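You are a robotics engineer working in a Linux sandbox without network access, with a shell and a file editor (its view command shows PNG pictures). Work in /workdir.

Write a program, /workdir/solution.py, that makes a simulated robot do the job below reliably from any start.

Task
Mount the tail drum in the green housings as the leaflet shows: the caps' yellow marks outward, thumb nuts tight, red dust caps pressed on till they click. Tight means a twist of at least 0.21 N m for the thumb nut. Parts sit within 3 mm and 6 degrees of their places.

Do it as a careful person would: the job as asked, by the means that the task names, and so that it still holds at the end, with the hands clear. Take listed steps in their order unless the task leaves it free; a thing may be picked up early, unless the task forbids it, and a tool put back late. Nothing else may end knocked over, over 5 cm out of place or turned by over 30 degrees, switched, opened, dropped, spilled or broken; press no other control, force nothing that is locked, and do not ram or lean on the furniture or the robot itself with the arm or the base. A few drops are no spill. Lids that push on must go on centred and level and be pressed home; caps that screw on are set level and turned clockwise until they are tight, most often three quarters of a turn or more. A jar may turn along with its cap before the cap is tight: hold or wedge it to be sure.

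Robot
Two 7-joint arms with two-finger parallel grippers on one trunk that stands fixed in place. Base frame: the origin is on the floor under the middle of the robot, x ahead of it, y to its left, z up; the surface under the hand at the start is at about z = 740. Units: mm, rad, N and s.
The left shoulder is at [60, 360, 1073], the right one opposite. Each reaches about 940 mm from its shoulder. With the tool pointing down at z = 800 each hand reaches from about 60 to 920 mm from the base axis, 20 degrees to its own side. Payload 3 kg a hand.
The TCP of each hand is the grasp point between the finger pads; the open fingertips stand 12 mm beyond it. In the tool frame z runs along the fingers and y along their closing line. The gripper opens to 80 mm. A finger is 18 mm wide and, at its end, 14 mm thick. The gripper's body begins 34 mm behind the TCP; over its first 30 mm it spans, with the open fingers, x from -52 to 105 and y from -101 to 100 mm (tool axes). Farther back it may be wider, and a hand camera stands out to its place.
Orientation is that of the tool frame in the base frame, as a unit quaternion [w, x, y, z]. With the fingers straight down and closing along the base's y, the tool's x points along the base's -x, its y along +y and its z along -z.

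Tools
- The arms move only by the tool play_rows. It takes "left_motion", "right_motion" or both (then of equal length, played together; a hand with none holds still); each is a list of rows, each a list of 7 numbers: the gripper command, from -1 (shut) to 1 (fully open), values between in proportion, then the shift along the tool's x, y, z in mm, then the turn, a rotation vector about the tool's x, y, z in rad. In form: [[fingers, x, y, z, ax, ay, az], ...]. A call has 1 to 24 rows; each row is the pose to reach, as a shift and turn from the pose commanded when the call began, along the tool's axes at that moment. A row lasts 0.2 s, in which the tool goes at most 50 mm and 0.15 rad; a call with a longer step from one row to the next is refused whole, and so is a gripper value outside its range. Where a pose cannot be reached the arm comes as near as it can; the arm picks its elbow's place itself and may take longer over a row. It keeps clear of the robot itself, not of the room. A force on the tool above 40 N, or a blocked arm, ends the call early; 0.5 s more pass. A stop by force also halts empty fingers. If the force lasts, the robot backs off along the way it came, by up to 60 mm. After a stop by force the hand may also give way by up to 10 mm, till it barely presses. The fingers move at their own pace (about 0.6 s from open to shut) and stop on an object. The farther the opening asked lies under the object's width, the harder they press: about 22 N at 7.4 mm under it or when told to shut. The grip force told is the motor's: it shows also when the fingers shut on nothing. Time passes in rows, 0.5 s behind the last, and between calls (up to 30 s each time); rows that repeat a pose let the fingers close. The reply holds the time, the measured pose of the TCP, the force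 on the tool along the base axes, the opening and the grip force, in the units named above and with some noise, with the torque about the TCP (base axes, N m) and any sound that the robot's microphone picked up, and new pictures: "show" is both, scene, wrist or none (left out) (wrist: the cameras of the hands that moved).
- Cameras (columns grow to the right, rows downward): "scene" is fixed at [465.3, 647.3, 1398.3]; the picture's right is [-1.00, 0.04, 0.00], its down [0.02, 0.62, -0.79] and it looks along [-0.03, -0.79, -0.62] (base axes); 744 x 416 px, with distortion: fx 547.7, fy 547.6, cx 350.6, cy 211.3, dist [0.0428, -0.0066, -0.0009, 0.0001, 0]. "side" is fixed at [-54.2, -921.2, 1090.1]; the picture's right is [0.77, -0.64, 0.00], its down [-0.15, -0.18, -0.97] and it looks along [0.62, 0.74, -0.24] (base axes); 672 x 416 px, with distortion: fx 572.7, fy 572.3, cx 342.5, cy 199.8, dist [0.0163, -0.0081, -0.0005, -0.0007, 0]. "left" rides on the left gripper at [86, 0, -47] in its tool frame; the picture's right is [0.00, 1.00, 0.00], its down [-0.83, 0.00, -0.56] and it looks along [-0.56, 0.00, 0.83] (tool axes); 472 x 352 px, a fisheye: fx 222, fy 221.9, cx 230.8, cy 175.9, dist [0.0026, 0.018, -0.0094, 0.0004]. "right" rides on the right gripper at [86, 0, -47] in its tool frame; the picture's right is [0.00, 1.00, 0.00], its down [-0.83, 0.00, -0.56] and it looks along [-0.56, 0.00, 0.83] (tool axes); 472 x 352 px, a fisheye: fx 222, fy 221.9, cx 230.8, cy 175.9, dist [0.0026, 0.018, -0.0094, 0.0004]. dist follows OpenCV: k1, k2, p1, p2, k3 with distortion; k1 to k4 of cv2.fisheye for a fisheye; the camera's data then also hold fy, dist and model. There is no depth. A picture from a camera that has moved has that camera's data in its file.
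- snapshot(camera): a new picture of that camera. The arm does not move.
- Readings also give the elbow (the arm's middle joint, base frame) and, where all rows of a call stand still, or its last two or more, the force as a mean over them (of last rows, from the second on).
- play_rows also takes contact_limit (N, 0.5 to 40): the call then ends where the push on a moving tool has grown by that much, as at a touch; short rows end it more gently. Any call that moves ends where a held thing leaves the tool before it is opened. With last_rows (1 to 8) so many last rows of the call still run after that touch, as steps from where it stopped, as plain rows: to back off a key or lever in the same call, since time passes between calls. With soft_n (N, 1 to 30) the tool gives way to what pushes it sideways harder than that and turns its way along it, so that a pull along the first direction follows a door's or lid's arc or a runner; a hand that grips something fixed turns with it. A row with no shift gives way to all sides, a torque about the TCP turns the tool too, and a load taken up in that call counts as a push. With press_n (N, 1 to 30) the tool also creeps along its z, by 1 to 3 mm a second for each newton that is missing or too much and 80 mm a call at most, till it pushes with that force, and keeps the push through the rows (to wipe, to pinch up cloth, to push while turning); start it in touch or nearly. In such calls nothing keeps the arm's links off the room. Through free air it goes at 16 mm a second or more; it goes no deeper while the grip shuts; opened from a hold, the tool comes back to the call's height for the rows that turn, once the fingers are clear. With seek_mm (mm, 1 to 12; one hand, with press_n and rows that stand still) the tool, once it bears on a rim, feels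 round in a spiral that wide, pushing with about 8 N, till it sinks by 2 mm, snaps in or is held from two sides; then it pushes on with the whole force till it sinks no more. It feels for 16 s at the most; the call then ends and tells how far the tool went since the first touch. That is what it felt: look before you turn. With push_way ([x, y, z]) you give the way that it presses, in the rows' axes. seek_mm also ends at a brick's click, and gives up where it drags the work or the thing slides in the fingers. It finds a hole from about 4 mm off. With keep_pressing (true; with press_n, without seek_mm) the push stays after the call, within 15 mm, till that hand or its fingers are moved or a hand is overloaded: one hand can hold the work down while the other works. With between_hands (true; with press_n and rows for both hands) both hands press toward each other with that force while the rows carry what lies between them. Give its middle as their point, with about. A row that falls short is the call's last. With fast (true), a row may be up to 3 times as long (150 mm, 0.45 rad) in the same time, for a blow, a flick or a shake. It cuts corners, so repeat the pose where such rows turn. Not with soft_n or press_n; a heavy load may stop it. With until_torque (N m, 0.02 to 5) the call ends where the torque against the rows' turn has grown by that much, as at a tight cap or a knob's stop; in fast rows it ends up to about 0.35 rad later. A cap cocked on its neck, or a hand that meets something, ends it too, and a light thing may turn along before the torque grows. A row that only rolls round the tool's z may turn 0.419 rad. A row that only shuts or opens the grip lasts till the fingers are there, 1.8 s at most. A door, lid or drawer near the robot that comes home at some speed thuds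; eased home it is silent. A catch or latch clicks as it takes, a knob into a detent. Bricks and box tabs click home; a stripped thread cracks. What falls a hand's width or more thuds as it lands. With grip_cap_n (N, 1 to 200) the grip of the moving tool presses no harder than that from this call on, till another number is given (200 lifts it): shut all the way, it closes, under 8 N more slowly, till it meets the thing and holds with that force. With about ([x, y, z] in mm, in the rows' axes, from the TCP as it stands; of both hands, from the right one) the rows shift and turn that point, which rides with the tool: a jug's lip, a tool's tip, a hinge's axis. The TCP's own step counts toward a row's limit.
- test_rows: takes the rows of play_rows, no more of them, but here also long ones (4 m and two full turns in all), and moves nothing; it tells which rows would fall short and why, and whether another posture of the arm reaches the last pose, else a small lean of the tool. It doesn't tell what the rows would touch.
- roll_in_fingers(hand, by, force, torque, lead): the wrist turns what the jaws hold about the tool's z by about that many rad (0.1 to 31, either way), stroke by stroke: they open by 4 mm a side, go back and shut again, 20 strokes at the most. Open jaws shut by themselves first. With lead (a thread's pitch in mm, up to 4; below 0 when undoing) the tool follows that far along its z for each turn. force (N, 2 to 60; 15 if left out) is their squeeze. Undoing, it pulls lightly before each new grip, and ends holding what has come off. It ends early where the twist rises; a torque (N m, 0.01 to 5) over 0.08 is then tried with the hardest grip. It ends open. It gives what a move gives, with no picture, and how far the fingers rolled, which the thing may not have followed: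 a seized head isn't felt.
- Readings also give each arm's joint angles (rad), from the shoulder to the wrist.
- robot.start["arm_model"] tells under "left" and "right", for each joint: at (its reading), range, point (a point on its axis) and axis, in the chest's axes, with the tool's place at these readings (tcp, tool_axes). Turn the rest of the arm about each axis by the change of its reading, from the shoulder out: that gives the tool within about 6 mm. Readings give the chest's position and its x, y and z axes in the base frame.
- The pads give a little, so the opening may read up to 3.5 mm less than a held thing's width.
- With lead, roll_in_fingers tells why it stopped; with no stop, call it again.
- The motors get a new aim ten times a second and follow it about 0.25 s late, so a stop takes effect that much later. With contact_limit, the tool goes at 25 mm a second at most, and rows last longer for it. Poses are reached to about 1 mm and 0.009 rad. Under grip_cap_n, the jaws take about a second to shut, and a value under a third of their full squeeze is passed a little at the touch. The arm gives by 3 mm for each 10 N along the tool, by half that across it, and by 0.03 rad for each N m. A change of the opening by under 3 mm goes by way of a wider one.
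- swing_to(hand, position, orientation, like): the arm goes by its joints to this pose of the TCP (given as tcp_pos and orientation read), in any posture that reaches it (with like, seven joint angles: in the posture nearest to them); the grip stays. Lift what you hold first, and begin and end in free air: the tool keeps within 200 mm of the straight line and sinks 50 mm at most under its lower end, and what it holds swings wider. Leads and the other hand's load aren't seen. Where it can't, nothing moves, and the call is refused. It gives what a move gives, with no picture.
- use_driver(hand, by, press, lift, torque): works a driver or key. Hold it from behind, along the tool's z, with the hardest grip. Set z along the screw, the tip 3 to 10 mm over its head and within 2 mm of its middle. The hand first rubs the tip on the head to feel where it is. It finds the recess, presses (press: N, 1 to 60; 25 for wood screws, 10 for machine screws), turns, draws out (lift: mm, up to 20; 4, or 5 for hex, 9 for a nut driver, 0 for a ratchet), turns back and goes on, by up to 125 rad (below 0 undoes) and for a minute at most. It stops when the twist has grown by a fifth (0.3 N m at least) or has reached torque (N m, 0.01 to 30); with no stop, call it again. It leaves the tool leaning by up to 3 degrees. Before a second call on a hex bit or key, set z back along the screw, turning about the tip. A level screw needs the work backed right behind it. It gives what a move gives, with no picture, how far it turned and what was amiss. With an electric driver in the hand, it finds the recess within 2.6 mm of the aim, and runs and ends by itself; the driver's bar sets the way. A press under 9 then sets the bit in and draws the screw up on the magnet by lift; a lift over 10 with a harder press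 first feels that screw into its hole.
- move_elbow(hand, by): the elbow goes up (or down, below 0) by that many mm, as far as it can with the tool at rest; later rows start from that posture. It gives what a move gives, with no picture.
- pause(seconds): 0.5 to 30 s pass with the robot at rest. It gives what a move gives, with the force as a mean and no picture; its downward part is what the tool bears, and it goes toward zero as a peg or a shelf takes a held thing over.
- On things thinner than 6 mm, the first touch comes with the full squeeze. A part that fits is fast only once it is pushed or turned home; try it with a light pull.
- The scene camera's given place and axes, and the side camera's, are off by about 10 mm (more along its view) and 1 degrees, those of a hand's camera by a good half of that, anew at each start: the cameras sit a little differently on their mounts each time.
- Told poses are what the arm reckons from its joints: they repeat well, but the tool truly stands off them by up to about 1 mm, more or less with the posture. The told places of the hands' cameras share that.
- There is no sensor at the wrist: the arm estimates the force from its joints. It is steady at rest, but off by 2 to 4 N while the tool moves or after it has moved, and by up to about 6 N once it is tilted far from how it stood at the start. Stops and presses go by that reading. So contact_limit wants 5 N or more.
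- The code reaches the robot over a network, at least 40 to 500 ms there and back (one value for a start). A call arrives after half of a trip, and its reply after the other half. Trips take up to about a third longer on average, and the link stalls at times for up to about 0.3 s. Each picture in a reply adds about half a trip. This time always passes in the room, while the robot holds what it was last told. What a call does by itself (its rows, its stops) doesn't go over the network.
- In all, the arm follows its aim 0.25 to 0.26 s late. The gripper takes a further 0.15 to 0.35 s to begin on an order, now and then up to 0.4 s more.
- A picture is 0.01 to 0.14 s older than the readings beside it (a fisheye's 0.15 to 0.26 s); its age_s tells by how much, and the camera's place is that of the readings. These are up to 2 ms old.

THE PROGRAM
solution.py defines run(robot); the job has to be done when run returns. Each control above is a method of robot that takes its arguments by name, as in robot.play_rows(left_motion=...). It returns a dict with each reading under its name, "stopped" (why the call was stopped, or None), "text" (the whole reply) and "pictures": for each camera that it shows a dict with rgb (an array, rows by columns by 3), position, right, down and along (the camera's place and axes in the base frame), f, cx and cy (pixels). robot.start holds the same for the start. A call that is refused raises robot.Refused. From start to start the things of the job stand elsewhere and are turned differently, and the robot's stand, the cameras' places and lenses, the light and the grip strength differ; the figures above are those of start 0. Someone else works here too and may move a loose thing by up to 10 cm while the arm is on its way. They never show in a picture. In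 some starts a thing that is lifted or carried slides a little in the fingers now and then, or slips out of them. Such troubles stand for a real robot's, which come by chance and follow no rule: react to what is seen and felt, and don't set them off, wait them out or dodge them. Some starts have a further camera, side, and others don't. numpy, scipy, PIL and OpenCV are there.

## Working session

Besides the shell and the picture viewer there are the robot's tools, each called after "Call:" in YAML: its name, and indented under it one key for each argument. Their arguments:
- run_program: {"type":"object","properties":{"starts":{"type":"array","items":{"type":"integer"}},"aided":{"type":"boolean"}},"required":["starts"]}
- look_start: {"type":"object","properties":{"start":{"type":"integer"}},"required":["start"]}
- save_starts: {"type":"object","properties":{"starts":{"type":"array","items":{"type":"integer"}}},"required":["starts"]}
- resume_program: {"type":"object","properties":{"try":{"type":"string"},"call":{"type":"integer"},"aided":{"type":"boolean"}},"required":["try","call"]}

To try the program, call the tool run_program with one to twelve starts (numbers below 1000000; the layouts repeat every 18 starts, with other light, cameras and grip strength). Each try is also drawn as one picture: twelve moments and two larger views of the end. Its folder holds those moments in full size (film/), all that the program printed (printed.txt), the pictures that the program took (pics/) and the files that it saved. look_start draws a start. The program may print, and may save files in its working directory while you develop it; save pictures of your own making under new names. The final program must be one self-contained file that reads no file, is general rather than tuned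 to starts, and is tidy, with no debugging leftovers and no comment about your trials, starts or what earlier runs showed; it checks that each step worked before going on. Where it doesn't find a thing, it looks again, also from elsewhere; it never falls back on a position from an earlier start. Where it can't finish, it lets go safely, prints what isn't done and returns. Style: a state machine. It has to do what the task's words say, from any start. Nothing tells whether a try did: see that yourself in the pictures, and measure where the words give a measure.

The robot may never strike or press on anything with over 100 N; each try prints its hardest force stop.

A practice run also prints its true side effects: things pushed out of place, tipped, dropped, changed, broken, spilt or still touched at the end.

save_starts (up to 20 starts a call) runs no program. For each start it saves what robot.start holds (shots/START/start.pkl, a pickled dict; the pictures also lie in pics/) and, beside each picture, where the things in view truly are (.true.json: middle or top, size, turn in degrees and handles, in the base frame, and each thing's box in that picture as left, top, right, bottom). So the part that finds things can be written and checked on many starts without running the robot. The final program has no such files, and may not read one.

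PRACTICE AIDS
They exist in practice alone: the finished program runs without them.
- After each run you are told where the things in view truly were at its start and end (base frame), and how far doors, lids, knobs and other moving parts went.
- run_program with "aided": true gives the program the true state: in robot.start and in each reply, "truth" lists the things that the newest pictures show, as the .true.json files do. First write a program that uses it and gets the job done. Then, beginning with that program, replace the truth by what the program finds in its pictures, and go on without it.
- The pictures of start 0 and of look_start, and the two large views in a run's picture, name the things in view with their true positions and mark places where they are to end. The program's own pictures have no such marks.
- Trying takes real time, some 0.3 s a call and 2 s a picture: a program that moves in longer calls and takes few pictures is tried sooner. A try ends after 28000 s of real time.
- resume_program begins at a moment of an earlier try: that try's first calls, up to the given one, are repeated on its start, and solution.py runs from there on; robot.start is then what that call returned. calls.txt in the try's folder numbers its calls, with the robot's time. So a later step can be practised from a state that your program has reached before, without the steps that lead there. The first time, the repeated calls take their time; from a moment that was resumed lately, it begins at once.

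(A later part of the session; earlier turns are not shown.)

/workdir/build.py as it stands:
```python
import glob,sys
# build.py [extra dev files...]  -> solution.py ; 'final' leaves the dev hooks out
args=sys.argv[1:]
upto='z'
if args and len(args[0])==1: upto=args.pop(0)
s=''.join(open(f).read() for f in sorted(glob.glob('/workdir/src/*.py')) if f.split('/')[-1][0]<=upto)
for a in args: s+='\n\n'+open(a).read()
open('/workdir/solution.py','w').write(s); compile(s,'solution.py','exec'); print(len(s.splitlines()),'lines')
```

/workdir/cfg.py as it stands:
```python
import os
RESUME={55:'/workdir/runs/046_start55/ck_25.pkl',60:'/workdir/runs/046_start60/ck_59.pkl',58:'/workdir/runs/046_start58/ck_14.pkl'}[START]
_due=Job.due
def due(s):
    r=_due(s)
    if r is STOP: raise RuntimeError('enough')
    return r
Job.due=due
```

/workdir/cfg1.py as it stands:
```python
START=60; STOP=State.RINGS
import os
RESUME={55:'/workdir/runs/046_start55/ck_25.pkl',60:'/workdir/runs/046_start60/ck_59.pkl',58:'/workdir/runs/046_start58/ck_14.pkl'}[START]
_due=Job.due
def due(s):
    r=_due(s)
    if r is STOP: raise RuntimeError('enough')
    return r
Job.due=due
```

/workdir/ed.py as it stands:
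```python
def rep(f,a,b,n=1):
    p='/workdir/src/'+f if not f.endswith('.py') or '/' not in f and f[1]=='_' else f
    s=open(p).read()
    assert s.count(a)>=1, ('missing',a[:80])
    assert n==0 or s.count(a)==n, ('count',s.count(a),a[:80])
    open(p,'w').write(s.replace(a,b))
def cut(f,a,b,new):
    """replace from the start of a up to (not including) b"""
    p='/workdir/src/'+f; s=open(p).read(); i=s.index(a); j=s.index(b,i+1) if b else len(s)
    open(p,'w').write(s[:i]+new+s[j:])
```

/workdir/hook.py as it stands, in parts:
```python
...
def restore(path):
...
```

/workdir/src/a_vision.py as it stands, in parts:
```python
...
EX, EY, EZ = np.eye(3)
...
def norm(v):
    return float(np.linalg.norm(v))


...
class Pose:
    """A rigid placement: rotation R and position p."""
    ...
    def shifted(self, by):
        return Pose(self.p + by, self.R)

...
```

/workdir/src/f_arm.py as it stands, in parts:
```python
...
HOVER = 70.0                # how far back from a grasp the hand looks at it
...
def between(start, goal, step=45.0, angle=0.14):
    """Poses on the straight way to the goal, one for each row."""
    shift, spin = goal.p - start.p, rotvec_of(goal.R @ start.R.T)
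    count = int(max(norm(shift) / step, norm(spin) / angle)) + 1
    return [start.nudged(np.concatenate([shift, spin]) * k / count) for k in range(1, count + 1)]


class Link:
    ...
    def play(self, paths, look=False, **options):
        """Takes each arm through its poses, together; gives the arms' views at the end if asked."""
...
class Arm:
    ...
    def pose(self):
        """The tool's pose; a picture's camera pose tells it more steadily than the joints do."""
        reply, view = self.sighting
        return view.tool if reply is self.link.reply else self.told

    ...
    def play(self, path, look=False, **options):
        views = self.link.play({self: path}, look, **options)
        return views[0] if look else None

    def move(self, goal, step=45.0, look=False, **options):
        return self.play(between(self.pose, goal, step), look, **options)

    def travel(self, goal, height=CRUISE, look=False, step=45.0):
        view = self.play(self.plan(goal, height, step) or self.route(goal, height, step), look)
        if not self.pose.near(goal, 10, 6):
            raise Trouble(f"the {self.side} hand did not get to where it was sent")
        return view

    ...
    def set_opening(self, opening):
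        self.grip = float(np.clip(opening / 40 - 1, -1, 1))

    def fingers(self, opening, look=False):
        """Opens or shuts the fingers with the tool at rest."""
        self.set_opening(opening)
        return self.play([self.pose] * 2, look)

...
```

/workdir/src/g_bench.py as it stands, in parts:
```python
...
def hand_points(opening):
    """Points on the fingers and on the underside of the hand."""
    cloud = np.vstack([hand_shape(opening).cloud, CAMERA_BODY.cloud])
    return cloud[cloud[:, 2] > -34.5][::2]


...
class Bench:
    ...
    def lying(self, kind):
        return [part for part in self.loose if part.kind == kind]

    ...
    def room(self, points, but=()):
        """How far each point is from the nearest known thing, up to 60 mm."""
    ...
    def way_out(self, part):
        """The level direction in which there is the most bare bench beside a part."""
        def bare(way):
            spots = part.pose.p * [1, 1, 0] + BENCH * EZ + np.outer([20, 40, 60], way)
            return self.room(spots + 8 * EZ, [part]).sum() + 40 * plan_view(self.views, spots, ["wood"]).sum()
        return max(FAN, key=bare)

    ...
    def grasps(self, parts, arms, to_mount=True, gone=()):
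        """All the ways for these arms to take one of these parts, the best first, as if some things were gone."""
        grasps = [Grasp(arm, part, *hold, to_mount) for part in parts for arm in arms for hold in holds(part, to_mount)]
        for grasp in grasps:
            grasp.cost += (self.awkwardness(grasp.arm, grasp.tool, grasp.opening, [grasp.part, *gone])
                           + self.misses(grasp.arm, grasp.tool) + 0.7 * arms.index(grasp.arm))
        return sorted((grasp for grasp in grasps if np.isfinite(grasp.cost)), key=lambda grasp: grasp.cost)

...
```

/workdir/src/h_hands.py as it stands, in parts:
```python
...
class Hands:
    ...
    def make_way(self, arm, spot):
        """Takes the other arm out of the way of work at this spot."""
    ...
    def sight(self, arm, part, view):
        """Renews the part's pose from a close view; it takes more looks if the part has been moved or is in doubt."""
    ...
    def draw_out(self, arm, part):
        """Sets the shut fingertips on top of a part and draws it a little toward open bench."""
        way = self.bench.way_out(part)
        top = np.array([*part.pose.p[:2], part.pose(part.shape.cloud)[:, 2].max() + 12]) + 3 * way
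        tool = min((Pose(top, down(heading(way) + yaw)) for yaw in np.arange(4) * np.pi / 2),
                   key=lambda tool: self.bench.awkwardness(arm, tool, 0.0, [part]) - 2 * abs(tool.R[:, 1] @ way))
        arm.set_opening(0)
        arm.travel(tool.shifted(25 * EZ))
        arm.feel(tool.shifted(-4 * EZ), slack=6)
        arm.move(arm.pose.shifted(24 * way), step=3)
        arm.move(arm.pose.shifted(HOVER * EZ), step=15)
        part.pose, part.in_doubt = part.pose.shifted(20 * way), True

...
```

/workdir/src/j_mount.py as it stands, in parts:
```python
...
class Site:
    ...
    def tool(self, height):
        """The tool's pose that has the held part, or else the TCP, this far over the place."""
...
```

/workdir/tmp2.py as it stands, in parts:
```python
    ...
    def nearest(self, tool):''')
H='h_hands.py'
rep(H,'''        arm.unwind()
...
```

Call:
resume_program:
  try: "runs/046_start55"
  call: 25
  aided: true

```text
start 55: the program ran to its end; ended at 501 s after 198 calls; force stops 0; side effects: tail drum is still touched; picture: runs/048_start55/film.png
truly, at the start (base frame, mm): tail drum middle [658.0, 234.0, 768.0], turned 162.0 degrees; drum shaft middle [594.0, -57.0, 768.0], turned -90.0 degrees; brass spacer middle [773.0, 347.0, 753.0], turned 60.0 degrees; ball bearing middle [473.0, 292.0, 760.0], turned -3.0 degrees; end disc middle [535.0, 189.0, 780.0], turned -95.0 degrees; housing cap middle [782.0, 156.0, 763.0], turned -109.0 degrees; brass spacer middle [665.0, -437.0, 753.0], turned 65.0 degrees; ball bearing middle [715.0, -344.0, 760.0], turned 125.0 degrees; end disc middle [559.0, -285.0, 780.0], turned -98.0 degrees; housing cap middle [695.0, -239.0, 763.0], turned 120.0 degrees; dust cap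 middle [695.0, 297.0, 748.0], turned 168.0 degrees; thumb nut middle [735.0, 279.0, 747.0], turned 10.0 degrees; thumb nut middle [674.0, 349.0, 747.0], turned -84.0 degrees; dust cap middle [516.0, -410.0, 748.0], turned -166.0 degrees; thumb nut middle [828.0, -405.0, 747.0], turned -97.0 degrees; thumb nut middle [774.0, -347.0, 747.0], turned -57.0 degrees
truly, at the end (base frame, mm): tail drum middle [600.0, -2.0, 985.0], turned -180.0 degrees; drum shaft middle [598.0, -2.0, 985.0], turned -180.0 degrees; brass spacer middle [549.0, -2.0, 985.0], turned 0.0 degrees; ball bearing middle [676.0, -2.0, 984.0], turned -179.0 degrees; end disc middle [535.0, 189.0, 780.0], turned -95.0 degrees; housing cap middle [782.0, 156.0, 763.0], turned -109.0 degrees; brass spacer middle [656.0, -2.0, 984.0], turned 0.0 degrees; ball bearing middle [529.0, -2.0, 985.0], turned -1.0 degrees; end disc middle [559.0, -285.0, 780.0], turned -98.0 degrees; housing cap middle [695.0, -239.0, 763.0], turned 120.0 degrees; dust cap middle [695.0, 297.0, 748.0], turned 168.0 degrees; thumb nut middle [735.0, 279.0, 747.0], turned 10.0 degrees; thumb nut middle [674.0, 349.0, 747.0], turned -84.0 degrees; dust cap middle [516.0, -410.0, 748.0], turned -166.0 degrees; thumb nut middle [828.0, -405.0, 747.0], turned -97.0 degrees; thumb nut middle [774.0, -347.0, 747.0], turned -57.0 degrees
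```

```bash
cd /workdir; grep -v "^   hold\|^   aim\|^   near\|^   tip\|^stock" runs/048_start55/printed.txt | cut -c1-170 | head -50; (echo "START=60; STOP=State.RINGS"; cat cfg.py) > cfg1.py; python build.py hook.py dev.py cfg1.py
```

```text
STATE RECOVER t87 call 25 j [[-0.1, -0.6, -0.2], [-0.2, 0.3, 0.1]]
STATE DRUM t97 call 29 j [[0.3, 0.4, 0.1], [-0.2, 0.3, 0.2]]
pick left spacer cost 0.0 True [772.56 347.43 753.07] moved [0.2  0.55 0.01] merit 0.47 w 25.2 [-0.73 -0.    4.96] t132
   [44 t146] play_rows stopped in row 3 (left hand): TOUCH []
FERRY put down spacer [ 497.26 -188.77  752.94]
pick left drum cost 0.1 True [657.79 234.67 767.75] moved [ 0.38  0.4  -0.32] merit 0.60 w 55.4 [-0.21 -0.    1.59] t165
   [57 t171] swing_to  []
   SWING left [599.    0.  985.5] [-0.178, 0.539, 0.538, 2.025, 1.66, 1.187, -0.986]
STATE SHAFT t171 call 58 j [[-0.2, 0.5, 0.5], [-0.3, -0.6, -0.0]]
pick right shaft cost 0.0 True [593.36 -55.41 768.02] moved [ 0.41  0.15 -0.08] merit 0.67 w 15.3 [0.64 0.   2.11] t187
STATE RINGS t214 call 77 j [[-0.2, 0.5, 0.5], [-0.2, 0.3, 0.4]]
pick right spacer cost 0.3 True [ 496.89 -189.66  753.04] moved [-0.36 -0.89  0.11] merit 0.55 w 25.2 [ 0.6  -0.    1.48] t239
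   rings {('spacer', -1): -51.2}
STATE RINGS t263 call 103 j [[-0.2, 0.5, 0.5], [-0.1, 0.3, 0.3]]
AGAIN spacer [ 652.78 -474.37  752.6 ] -> (array([ 652.18, -474.72,  752.84]), array([ 0., -0.,  1.]), 0.42)
pick right spacer cost 11.2 False [ 652.18 -474.72  752.84] moved [-0.6  -0.34  0.25] merit 0.42 w 35.0 None t273
pick right spacer cost 11.2 True [ 652.47 -474.69  752.82] moved [ 0.29  0.03 -0.02] merit 0.32 w 25.2 [1.15 0.   9.79] t286
   rings {('spacer', -1): -51.2, ('spacer', 1): 52.6}
STATE RINGS t315 call 130 j [[0.3, 0.4, 0.3], [-0.2, 0.3, 0.2]]
pick right bearing cost 0.4 True [ 714.98 -342.52  759.99] moved [ 0.34 -1.06 -0.11] merit 0.53 w 39.1 [ 1.48  0.   -0.31] t333
   rings {('spacer', -1): -51.2, ('spacer', 1): 52.6, ('bearing', -1): -75.2}
STATE RINGS t365 call 153 j [[-0.2, 0.5, 0.6], [-0.1, 0.3, 0.3]]
pick right bearing cost 4.2 True [472.91 293.65 760.02] moved [0.17 1.2  0.03] merit 0.38 w 39.1 [-0.53  0.    4.56] t398
MISS bearing 1
   rings {('spacer', -1): -51.2, ('spacer', 1): 52.6, ('bearing', -1): -70.2}
STATE RINGS t427 call 180 j [[-0.2, 0.5, 0.6], [-0.2, 0.7, 0.4]]
MISS bearing 2
   rings {('spacer', -1): -51.2, ('spacer', 1): 52.6, ('bearing', -1): -70.7}
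STATE RINGS t451 call 194 j [[-0.2, 0.5, 0.6], [-0.2, 0.7, 0.3]]
MISS bearing 3
   rings {('spacer', -1): -51.2, ('spacer', 1): 52.6, ('bearing', -1): -70.2}
STATE RINGS t475 call 208 j [[-0.2, 0.5, 0.6], [-0.2, 0.7, 0.4]]
   rings {('spacer', -1): -51.2, ('spacer', 1): 52.6, ('bearing', -1): -70.5, ('bearing', 1): 75.6}
Traceback (most recent call last):
  File "solution.py", line 2398, in run
    try: globals().get('main',_run)(LOG['robot'])
         ~~~~~~~~~~~~~~~~~~~~~~~~~~^^^^^^^^^^^^^^
  File "solution.py", line 2454, in main
    H,J,state=restore(RESUME); J.run(state)
                               ~~~~~^^^^^^^
  File "solution.py", line 2440, in job_run
    try: state=self.states[state]() or self.due()
                                       ~~~~~~~~^^
  File "solution.py", line 2469, in due
    if r is STOP: raise RuntimeError('enough')
                  ^^^^^^^^^^^^^^^^^^^^^^^^^^^^
RuntimeError: enough
                                                                                                                                                                          
2471 lines
```

Call:
resume_program:
  try: "runs/046_start60"
  call: 59
  aided: true

```text
start 60: the program ran to its end; ended at 276 s after 59 calls; force stops 0; side effects: tail drum is still touched; picture: runs/049_start60/film.png
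truly, at the start (base frame, mm): tail drum middle [638.0, 288.0, 768.0], turned -80.0 degrees; drum shaft middle [363.0, 57.0, 768.0], turned -84.0 degrees; brass spacer middle [433.0, 223.0, 753.0], turned -154.0 degrees; ball bearing middle [556.0, 449.0, 760.0], turned 40.0 degrees; end disc middle [376.0, 331.0, 780.0], turned -91.0 degrees; housing cap middle [279.0, 357.0, 763.0], turned -180.0 degrees; brass spacer middle [310.0, -111.0, 753.0], turned 147.0 degrees; ball bearing middle [270.0, -9.0, 760.0], turned 65.0 degrees; end disc middle [334.0, -268.0, 780.0], turned -112.0 degrees; housing cap middle [469.0, -163.0, 763.0], turned -1.0 degrees; dust cap middle [484.0, 250.0, 748.0], turned 7.0 degrees; thumb nut middle [484.0, 290.0, 747.0], turned -169.0 degrees; thumb nut middle [636.0, 76.0, 747.0], turned 29.0 degrees; dust cap middle [623.0, -75.0, 748.0], turned -4.0 degrees; thumb nut middle [531.0, -157.0, 747.0], turned -7.0 degrees; thumb nut middle [622.0, 24.0, 747.0], turned 99.0 degrees
truly, at the end (base frame, mm): tail drum middle [509.0, 0.0, 986.0], turned -180.0 degrees; drum shaft middle [457.0, -1.0, 985.0], turned -180.0 degrees; brass spacer middle [596.0, -171.0, 753.0], turned -150.0 degrees; ball bearing middle [548.0, -218.0, 760.0], turned 30.0 degrees; end disc middle [376.0, 331.0, 780.0], turned -91.0 degrees; housing cap middle [279.0, 357.0, 763.0], turned -180.0 degrees; brass spacer middle [310.0, -111.0, 753.0], turned 147.0 degrees; ball bearing middle [270.0, -9.0, 760.0], turned 65.0 degrees; end disc middle [334.0, -268.0, 780.0], turned -112.0 degrees; housing cap middle [469.0, -163.0, 763.0], turned -1.0 degrees; dust cap middle [484.0, 250.0, 748.0], turned 7.0 degrees; thumb nut middle [484.0, 290.0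, 747.0], turned -169.0 degrees; thumb nut middle [636.0, 76.0, 747.0], turned 29.0 degrees; dust cap middle [623.0, -75.0, 748.0], turned -4.0 degrees; thumb nut middle [531.0, -157.0, 747.0], turned -7.0 degrees; thumb nut middle [622.0, 24.0, 747.0], turned 99.0 degrees
```

```bash
cd /workdir; grep -v "^   hold\|^   aim\|^   near\|^   tip" runs/049_start60/printed.txt | cut -c1-170 | head -40
```

```text
STATE RECOVER t139 call 59 j [[-0.1, 0.2, 0.3], [0.0, -0.6, -0.3]]
stock [510.81  71.62 783.98] drum(683,233,778)0.50 shaft(363,58,767)0.51 spacer(597,-169,752)0.60 spacer(310,-109,753)0.58 bearing(549,-216,759)0.43 bearing(270,-7,759)0.
STATE DRUM t149 call 63 j [[0.1, -0.2, 0.3], [0.1, -0.3, 0.1]]
AGAIN drum [683.48 233.77 778.3 ] -> (array([683.72, 233.24, 778.2 ]), array([0., 0., 1.]), 0.48)
pick left drum cost 0.1 False [683.72 233.24 778.2 ] moved [ 0.24 -0.53 -0.1 ] merit 0.48 w 64.6 None t181
pick left drum cost 0.1 True [684.31 233.01 777.91] moved [ 0.59 -0.23 -0.29] merit 0.55 w 55.4 [ 4.92 -0.   19.73] t194
FERRY put down drum [586.62 320.89 784.24]
AGAIN drum [586.62 320.89 784.24] -> (array([597.93, 300.58, 767.95]), array([-0.51,  0.86,  0.  ]), 0.69)
pick left drum cost 0.0 False [597.93 300.58 767.95] moved [ 11.31 -20.31 -16.29] merit 0.69 w 65.3 None t214
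pick left drum cost 0.0 True [598.31 300.   767.84] moved [ 0.38 -0.58 -0.11] merit 0.61 w 55.4 [ 0.16 -0.    1.77] t227
   [98 t233] swing_to  []
   SWING left [510.1  -0.2 984.7] [-0.209, 0.349, 0.592, 2.313, 1.796, 1.23, -1.108]
STATE SHAFT t233 call 99 j [[-0.2, 0.3, 0.6], [-0.0, -0.6, -0.3]]
pick right shaft cost 0.0 True [364.07  58.88 767.35] moved [ 0.34  0.28 -0.52] merit 0.58 w 15.4 [0.52 0.   1.87] t250
Traceback (most recent call last):
  File "solution.py", line 2398, in run
    try: globals().get('main',_run)(LOG['robot'])
         ~~~~~~~~~~~~~~~~~~~~~~~~~~^^^^^^^^^^^^^^
  File "solution.py", line 2454, in main
    H,J,state=restore(RESUME); J.run(state)
                               ~~~~~^^^^^^^
  File "solution.py", line 2440, in job_run
    try: state=self.states[state]() or self.due()
                                       ~~~~~~~~^^
  File "solution.py", line 2469, in due
    if r is STOP: raise RuntimeError('enough')
                  ^^^^^^^^^^^^^^^^^^^^^^^^^^^^
RuntimeError: enough
                                                                                                                                                                          
```

```bash
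cd /workdir; grep -A28 "cost 4.2" runs/048_start55/printed.txt | cut -c1-190; grep -c MISS runs/02[67]*/printed.txt runs/046*/printed.txt | grep -v ":0"
```

```text
pick right bearing cost 4.2 True [472.91 293.65 760.02] moved [0.17 1.2  0.03] merit 0.38 w 39.1 [-0.53  0.    4.56] t398
   hold v58 bearing SLID [-0.53  0.    4.56] firm [-0.27  1.01  2.88] free [-1.87  1.06  4.24] ax [-0.02  0.    1.41] 0.70
   hold v59 bearing  [-0.81  1.01  7.44] firm [-0.27  0.18  0.19] free [-1.54  0.08  1.33] ax [ 0.   -0.   -0.09] 0.68
   aim mismatch [0.56 2.19 0.65]
   tip v62 False 0.34@4
MISS bearing 1
   rings {('spacer', -1): -51.2, ('spacer', 1): 52.6, ('bearing', -1): -70.2}
STATE RINGS t427 call 180 j [[-0.2, 0.5, 0.6], [-0.2, 0.7, 0.4]]
   near v65 -0.5 shaft 0.8
   hold v66 bearing  [-0.81  1.01  7.44] firm [-0.31  0.12  0.26] free [-1.61  0.07  1.4 ] ax [ 0.    0.   -0.08] 0.71
   hold v67 bearing  [-0.81  1.01  7.44] firm [-0.27  0.16  0.21] free [-1.45  0.08  1.29] ax [ 0.   -0.   -0.08] 0.67
   aim mismatch [0.31 2.71 1.09]
   tip v70 False 0.58@6
MISS bearing 2
   rings {('spacer', -1): -51.2, ('spacer', 1): 52.6, ('bearing', -1): -70.7}
STATE RINGS t451 call 194 j [[-0.2, 0.5, 0.6], [-0.2, 0.7, 0.3]]
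   near v73 0.0 shaft 0.8
   hold v74 bearing  [-0.81  1.01  7.44] firm [-0.3   0.09  0.28] free [-1.64  0.07  1.46] ax [ 0.    0.   -0.07] 0.71
   hold v75 bearing  [-0.81  1.01  7.44] firm [-0.26  0.18  0.23] free [-1.46  0.09  1.33] ax [ 0.   -0.   -0.08] 0.66
   aim mismatch [0.3  2.15 0.88]
   tip v78 False 0.54@-1
MISS bearing 3
   rings {('spacer', -1): -51.2, ('spacer', 1): 52.6, ('bearing', -1): -70.2}
STATE RINGS t475 call 208 j [[-0.2, 0.5, 0.6], [-0.2, 0.7, 0.4]]
   near v81 -0.25 shaft 0.8
   hold v82 bearing  [-0.81  1.01  7.44] firm [-0.28  0.1   0.29] free [-1.6   0.06  1.47] ax [ 0.    0.   -0.06] 0.71
   hold v83 bearing  [-0.81  1.01  7.44] firm [-0.24  0.18  0.26] free [-1.48  0.09  1.38] ax [ 0.   -0.   -0.04] 0.66
   aim mismatch [0.47 1.99 1.02]
   tip v86 True 0.96@13
runs/026_start35/printed.txt:1
runs/027_start41/printed.txt:1
runs/027_start45/printed.txt:3
```

```bash
cd /workdir; cat > exp14.py <<'E'
def main(robot):
    H,J,state=restore('/workdir/runs/046_start55/ck_29.pkl')
    for kind,at in (('spacer',(652,-475)),('spacer',(652,-455)),('bearing',(715,-343)),('nut',(774,-346)),('dust cap',(516,-410)),('spacer',(772,346))):
        part=min(H.bench.lying(kind),key=lambda p:norm(p.pose.p[:2]-at))
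        g=H.bench.grasps([part],[H.arms[at[1]<0]],False)[0]; arm=g.arm
        H.make_way(arm,g.tool.p); arm.set_opening(g.opening)
        v=arm.travel(g.tool@Pose(-HOVER*EZ),look=True); H.sight(arm,part,v)
        near=lambda: [(t['name'],t['centre'],t.get('tilt')) for t in H.link.reply['truth'] if kind in t['name'] and norm(np.array(t['centre'][:2])-at)<75]
        print('before',near(),'way',H.bench.way_out(part),'room',H.bench.room(g.tool(hand_points(g.opening)),[part]).min())
        H.draw_out(arm,part); arm.fingers(40,look=True)
        print('after',near())
E
python build.py hook.py dev.py exp14.py
```

```text
2473 lines
```

Call:
resume_program:
  try: "runs/046_start55"
  call: 29
  aided: true

```text
start 55: the program ran to its end; ended at 228 s after 60 calls; force stops 0; side effects: none; picture: runs/050_start55/film.png
truly, at the start (base frame, mm): tail drum middle [658.0, 234.0, 768.0], turned 162.0 degrees; drum shaft middle [594.0, -57.0, 768.0], turned -90.0 degrees; brass spacer middle [773.0, 347.0, 753.0], turned 60.0 degrees; ball bearing middle [473.0, 292.0, 760.0], turned -3.0 degrees; end disc middle [535.0, 189.0, 780.0], turned -95.0 degrees; housing cap middle [782.0, 156.0, 763.0], turned -109.0 degrees; brass spacer middle [665.0, -437.0, 753.0], turned 65.0 degrees; ball bearing middle [715.0, -344.0, 760.0], turned 125.0 degrees; end disc middle [559.0, -285.0, 780.0], turned -98.0 degrees; housing cap middle [695.0, -239.0, 763.0], turned 120.0 degrees; dust cap middle [695.0, 297.0, 748.0], turned 168.0 degrees; thumb nut middle [735.0, 279.0, 747.0], turned 10.0 degrees; thumb nut middle [674.0, 349.0, 747.0], turned -84.0 degrees; dust cap middle [516.0, -410.0, 748.0], turned -166.0 degrees; thumb nut middle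 [828.0, -405.0, 747.0], turned -97.0 degrees; thumb nut middle [774.0, -347.0, 747.0], turned -57.0 degrees
truly, at the end (base frame, mm): tail drum middle [658.0, 234.0, 768.0], turned 162.0 degrees; drum shaft middle [594.0, -57.0, 768.0], turned -90.0 degrees; brass spacer middle [775.0, 347.0, 753.0], turned 60.0 degrees; ball bearing middle [473.0, 292.0, 760.0], turned -3.0 degrees; end disc middle [535.0, 189.0, 780.0], turned -95.0 degrees; housing cap middle [782.0, 156.0, 763.0], turned -109.0 degrees; brass spacer middle [653.0, -471.0, 753.0], turned -20.0 degrees; ball bearing middle [717.0, -342.0, 760.0], turned 125.0 degrees; end disc middle [559.0, -285.0, 780.0], turned -98.0 degrees; housing cap middle [695.0, -239.0, 763.0], turned 120.0 degrees; dust cap middle [695.0, 297.0, 748.0], turned 168.0 degrees; thumb nut middle [735.0, 279.0, 747.0], turned 10.0 degrees; thumb nut middle [674.0, 349.0, 747.0], turned -84.0 degrees; dust cap middle [525.0, -410.0, 748.0], turned -165.0 degrees; thumb nut middle [828.0, -405.0, 747.0], turned -97.0 degrees; thumb nut middle [775.0, -347.0, 747.0], turned -57.0 degrees
```

```bash
cd /workdir; cut -c1-220 runs/050_start55/printed.txt | head -50
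```

```text
AGAIN spacer [ 652.79 -475.01  752.54] -> (array([ 652.37, -474.71,  752.67]), array([0., 0., 1.]), 0.43)
before [('brass spacer', [652.0, -476.0, 753.0], 90)] way [0. 1. 0.] room -0.8426619030715301
   [40 t120] play_rows stopped in row 6 (right hand): TOUCH []
DRAWN right spacer [ 652.37 -454.71  752.67] [ 652.  -448.2  847.3]
after [('brass spacer', [652.0, -473.0, 753.0], 90)]
AGAIN spacer [ 652.37 -454.71  752.67] -> (array([ 652.4 , -471.96,  752.56]), array([0., 0., 1.]), 0.58)
before [('brass spacer', [652.0, -473.0, 753.0], 90)] way [0. 1. 0.] room 5.105423290140834
   [52 t146] play_rows stopped in row 6 (right hand): TOUCH []
DRAWN right spacer [ 652.4  -451.96  752.56] [ 652.7 -445.4  847.4]
after [('brass spacer', [653.0, -471.0, 753.0], 90)]
before [('ball bearing', [715.0, -344.0, 760.0], 0)] way [-1.  0.  0.] room 19.318549209181068
   [60 t163] play_rows stopped in row 6 (right hand): TOUCH []
DRAWN right bearing [ 695.01 -342.23  760.11] [ 687.4 -342.7  862. ]
after [('ball bearing', [717.0, -342.0, 760.0], 7)]
before [('thumb nut', [774.0, -347.0, 747.0], 0)] way [0. 1. 0.] room 18.729657614864905
   [68 t180] play_rows stopped in row 6 (right hand): TOUCH []
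DRAWN right nut [ 773.93 -326.37  747.62] [ 773.9 -320.1  836.3]
after [('thumb nut', [775.0, -347.0, 747.0], 0)]
before [('dust cap', [516.0, -410.0, 748.0], 0)] way [1. 0. 0.] room 5.933279077787256
   [76 t198] play_rows stopped in row 6 (right hand): TOUCH []
DRAWN right dust cap [ 536.7  -408.65  747.91] [ 543.9 -409.1  837.9]
after [('dust cap', [525.0, -410.0, 748.0], 0)]
before [('brass spacer', [773.0, 347.0, 753.0], 0)] way [ 0.95 -0.31  0.  ] room 25.272524533310616
   [86 t220] play_rows stopped in row 6 (left hand): TOUCH []
DRAWN left spacer [791.55 341.34 752.98] [797.8 339.1 847.5]
after [('brass spacer', [775.0, 347.0, 753.0], 9)]
                                                                                                                                                                                                                            
```

```bash
cd /workdir; cat > e.py <<'E'
exec(open('/workdir/ed.py').read())
rep('h_hands.py','''        arm.move(arm.pose.shifted(24 * way), step=3)
''','''        arm.play([arm.pose] * 4 + between(arm.pose, arm.pose.shifted(24 * way), 1.5), press_n=6)
''')
E
python e.py; python build.py hook.py dev.py exp14.py
```

```text
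2473 lines
```

Call:
resume_program:
  try: "runs/046_start55"
  call: 29
  aided: true

```text
start 55: the program ran to its end; ended at 240 s after 60 calls; force stops 0; side effects: none; picture: runs/051_start55/film.png
truly, at the start (base frame, mm): tail drum middle [658.0, 234.0, 768.0], turned 162.0 degrees; drum shaft middle [594.0, -57.0, 768.0], turned -90.0 degrees; brass spacer middle [773.0, 347.0, 753.0], turned 60.0 degrees; ball bearing middle [473.0, 292.0, 760.0], turned -3.0 degrees; end disc middle [535.0, 189.0, 780.0], turned -95.0 degrees; housing cap middle [782.0, 156.0, 763.0], turned -109.0 degrees; brass spacer middle [665.0, -437.0, 753.0], turned 65.0 degrees; ball bearing middle [715.0, -344.0, 760.0], turned 125.0 degrees; end disc middle [559.0, -285.0, 780.0], turned -98.0 degrees; housing cap middle [695.0, -239.0, 763.0], turned 120.0 degrees; dust cap middle [695.0, 297.0, 748.0], turned 168.0 degrees; thumb nut middle [735.0, 279.0, 747.0], turned 10.0 degrees; thumb nut middle [674.0, 349.0, 747.0], turned -84.0 degrees; dust cap middle [516.0, -410.0, 748.0], turned -166.0 degrees; thumb nut middle [828.0, -405.0, 747.0], turned -97.0 degrees; thumb nut middle [774.0, -347.0, 747.0], turned -57.0 degrees
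truly, at the end (base frame, mm): tail drum middle [658.0, 234.0, 768.0], turned 162.0 degrees; drum shaft middle [594.0, -57.0, 768.0], turned -90.0 degrees; brass spacer middle [778.0, 349.0, 753.0], turned 60.0 degrees; ball bearing middle [473.0, 292.0, 760.0], turned -3.0 degrees; end disc middle [535.0, 189.0, 780.0], turned -95.0 degrees; housing cap middle [782.0, 156.0, 763.0], turned -109.0 degrees; brass spacer middle [640.0, -435.0, 753.0], turned -14.0 degrees; ball bearing middle [697.0, -356.0, 760.0], turned 124.0 degrees; end disc middle [559.0, -285.0, 780.0], turned -98.0 degrees; housing cap middle [695.0, -239.0, 763.0], turned 120.0 degrees; dust cap middle [695.0, 297.0, 748.0], turned 168.0 degrees; thumb nut middle [735.0, 279.0, 747.0], turned 10.0 degrees; thumb nut middle [674.0, 349.0, 747.0], turned -84.0 degrees; dust cap middle [539.0, -404.0, 748.0], turned -165.0 degrees; thumb nut middle [828.0, -405.0, 747.0], turned -97.0 degrees; thumb nut middle [775.0, -324.0, 747.0], turned -57.0 degrees
```

```bash
cd /workdir; cut -c1-220 runs/051_start55/printed.txt | grep -v TOUCH | head -50
```

```text
AGAIN spacer [ 652.79 -475.01  752.54] -> (array([ 652.25, -474.49,  752.66]), array([ 0., -0.,  1.]), 0.46)
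before [('brass spacer', [652.0, -476.0, 753.0], 90)] way [0. 1. 0.] room -0.8426619030715301
DRAWN right spacer [ 652.25 -454.49  752.66] [ 652.3 -447.5  843.8]
after [('brass spacer', [653.0, -453.0, 753.0], 90)]
AGAIN spacer [ 652.25 -454.49  752.66] -> (array([ 652.79, -452.  ,  752.84]), array([ 0., -0.,  1.]), 0.51)
before [('brass spacer', [653.0, -453.0, 753.0], 90)] way [-0.59  0.81  0.  ] room 5.090182086403047
DRAWN right spacer [ 641.04 -435.82  752.84] [ 637.1 -430.7  843.8]
after [('brass spacer', [640.0, -435.0, 753.0], 90)]
before [('ball bearing', [715.0, -344.0, 760.0], 0)] way [-0.95 -0.31  0.  ] room 19.318549209181068
DRAWN right bearing [ 695.71 -348.84  760.08] [ 689.3 -351.3  858.9]
after [('ball bearing', [697.0, -356.0, 760.0], 61)]
before [('thumb nut', [774.0, -347.0, 747.0], 0)] way [0. 1. 0.] room 17.514953248623343
DRAWN right nut [ 773.84 -325.56  747.47] [ 774.  -318.8  833.8]
after [('thumb nut', [775.0, -324.0, 747.0], 0)]
before [('dust cap', [516.0, -410.0, 748.0], 0)] way [0.95 0.31 0.  ] room 5.933279077787256
DRAWN right dust cap [ 536.06 -402.7   747.89] [ 542.9 -401.   835.2]
after [('dust cap', [539.0, -404.0, 748.0], 0)]
before [('brass spacer', [773.0, 347.0, 753.0], 0)] way [ 0.95 -0.31  0.  ] room 25.272524533310616
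DRAWN left spacer [791.42 341.19 752.95] [797.5 338.8 844.4]
after [('brass spacer', [778.0, 349.0, 753.0], 12)]
                                                                                                                                                                                                                            
```

```bash
cd /workdir; python build.py hook.py dev.py
```

```text
2460 lines
```

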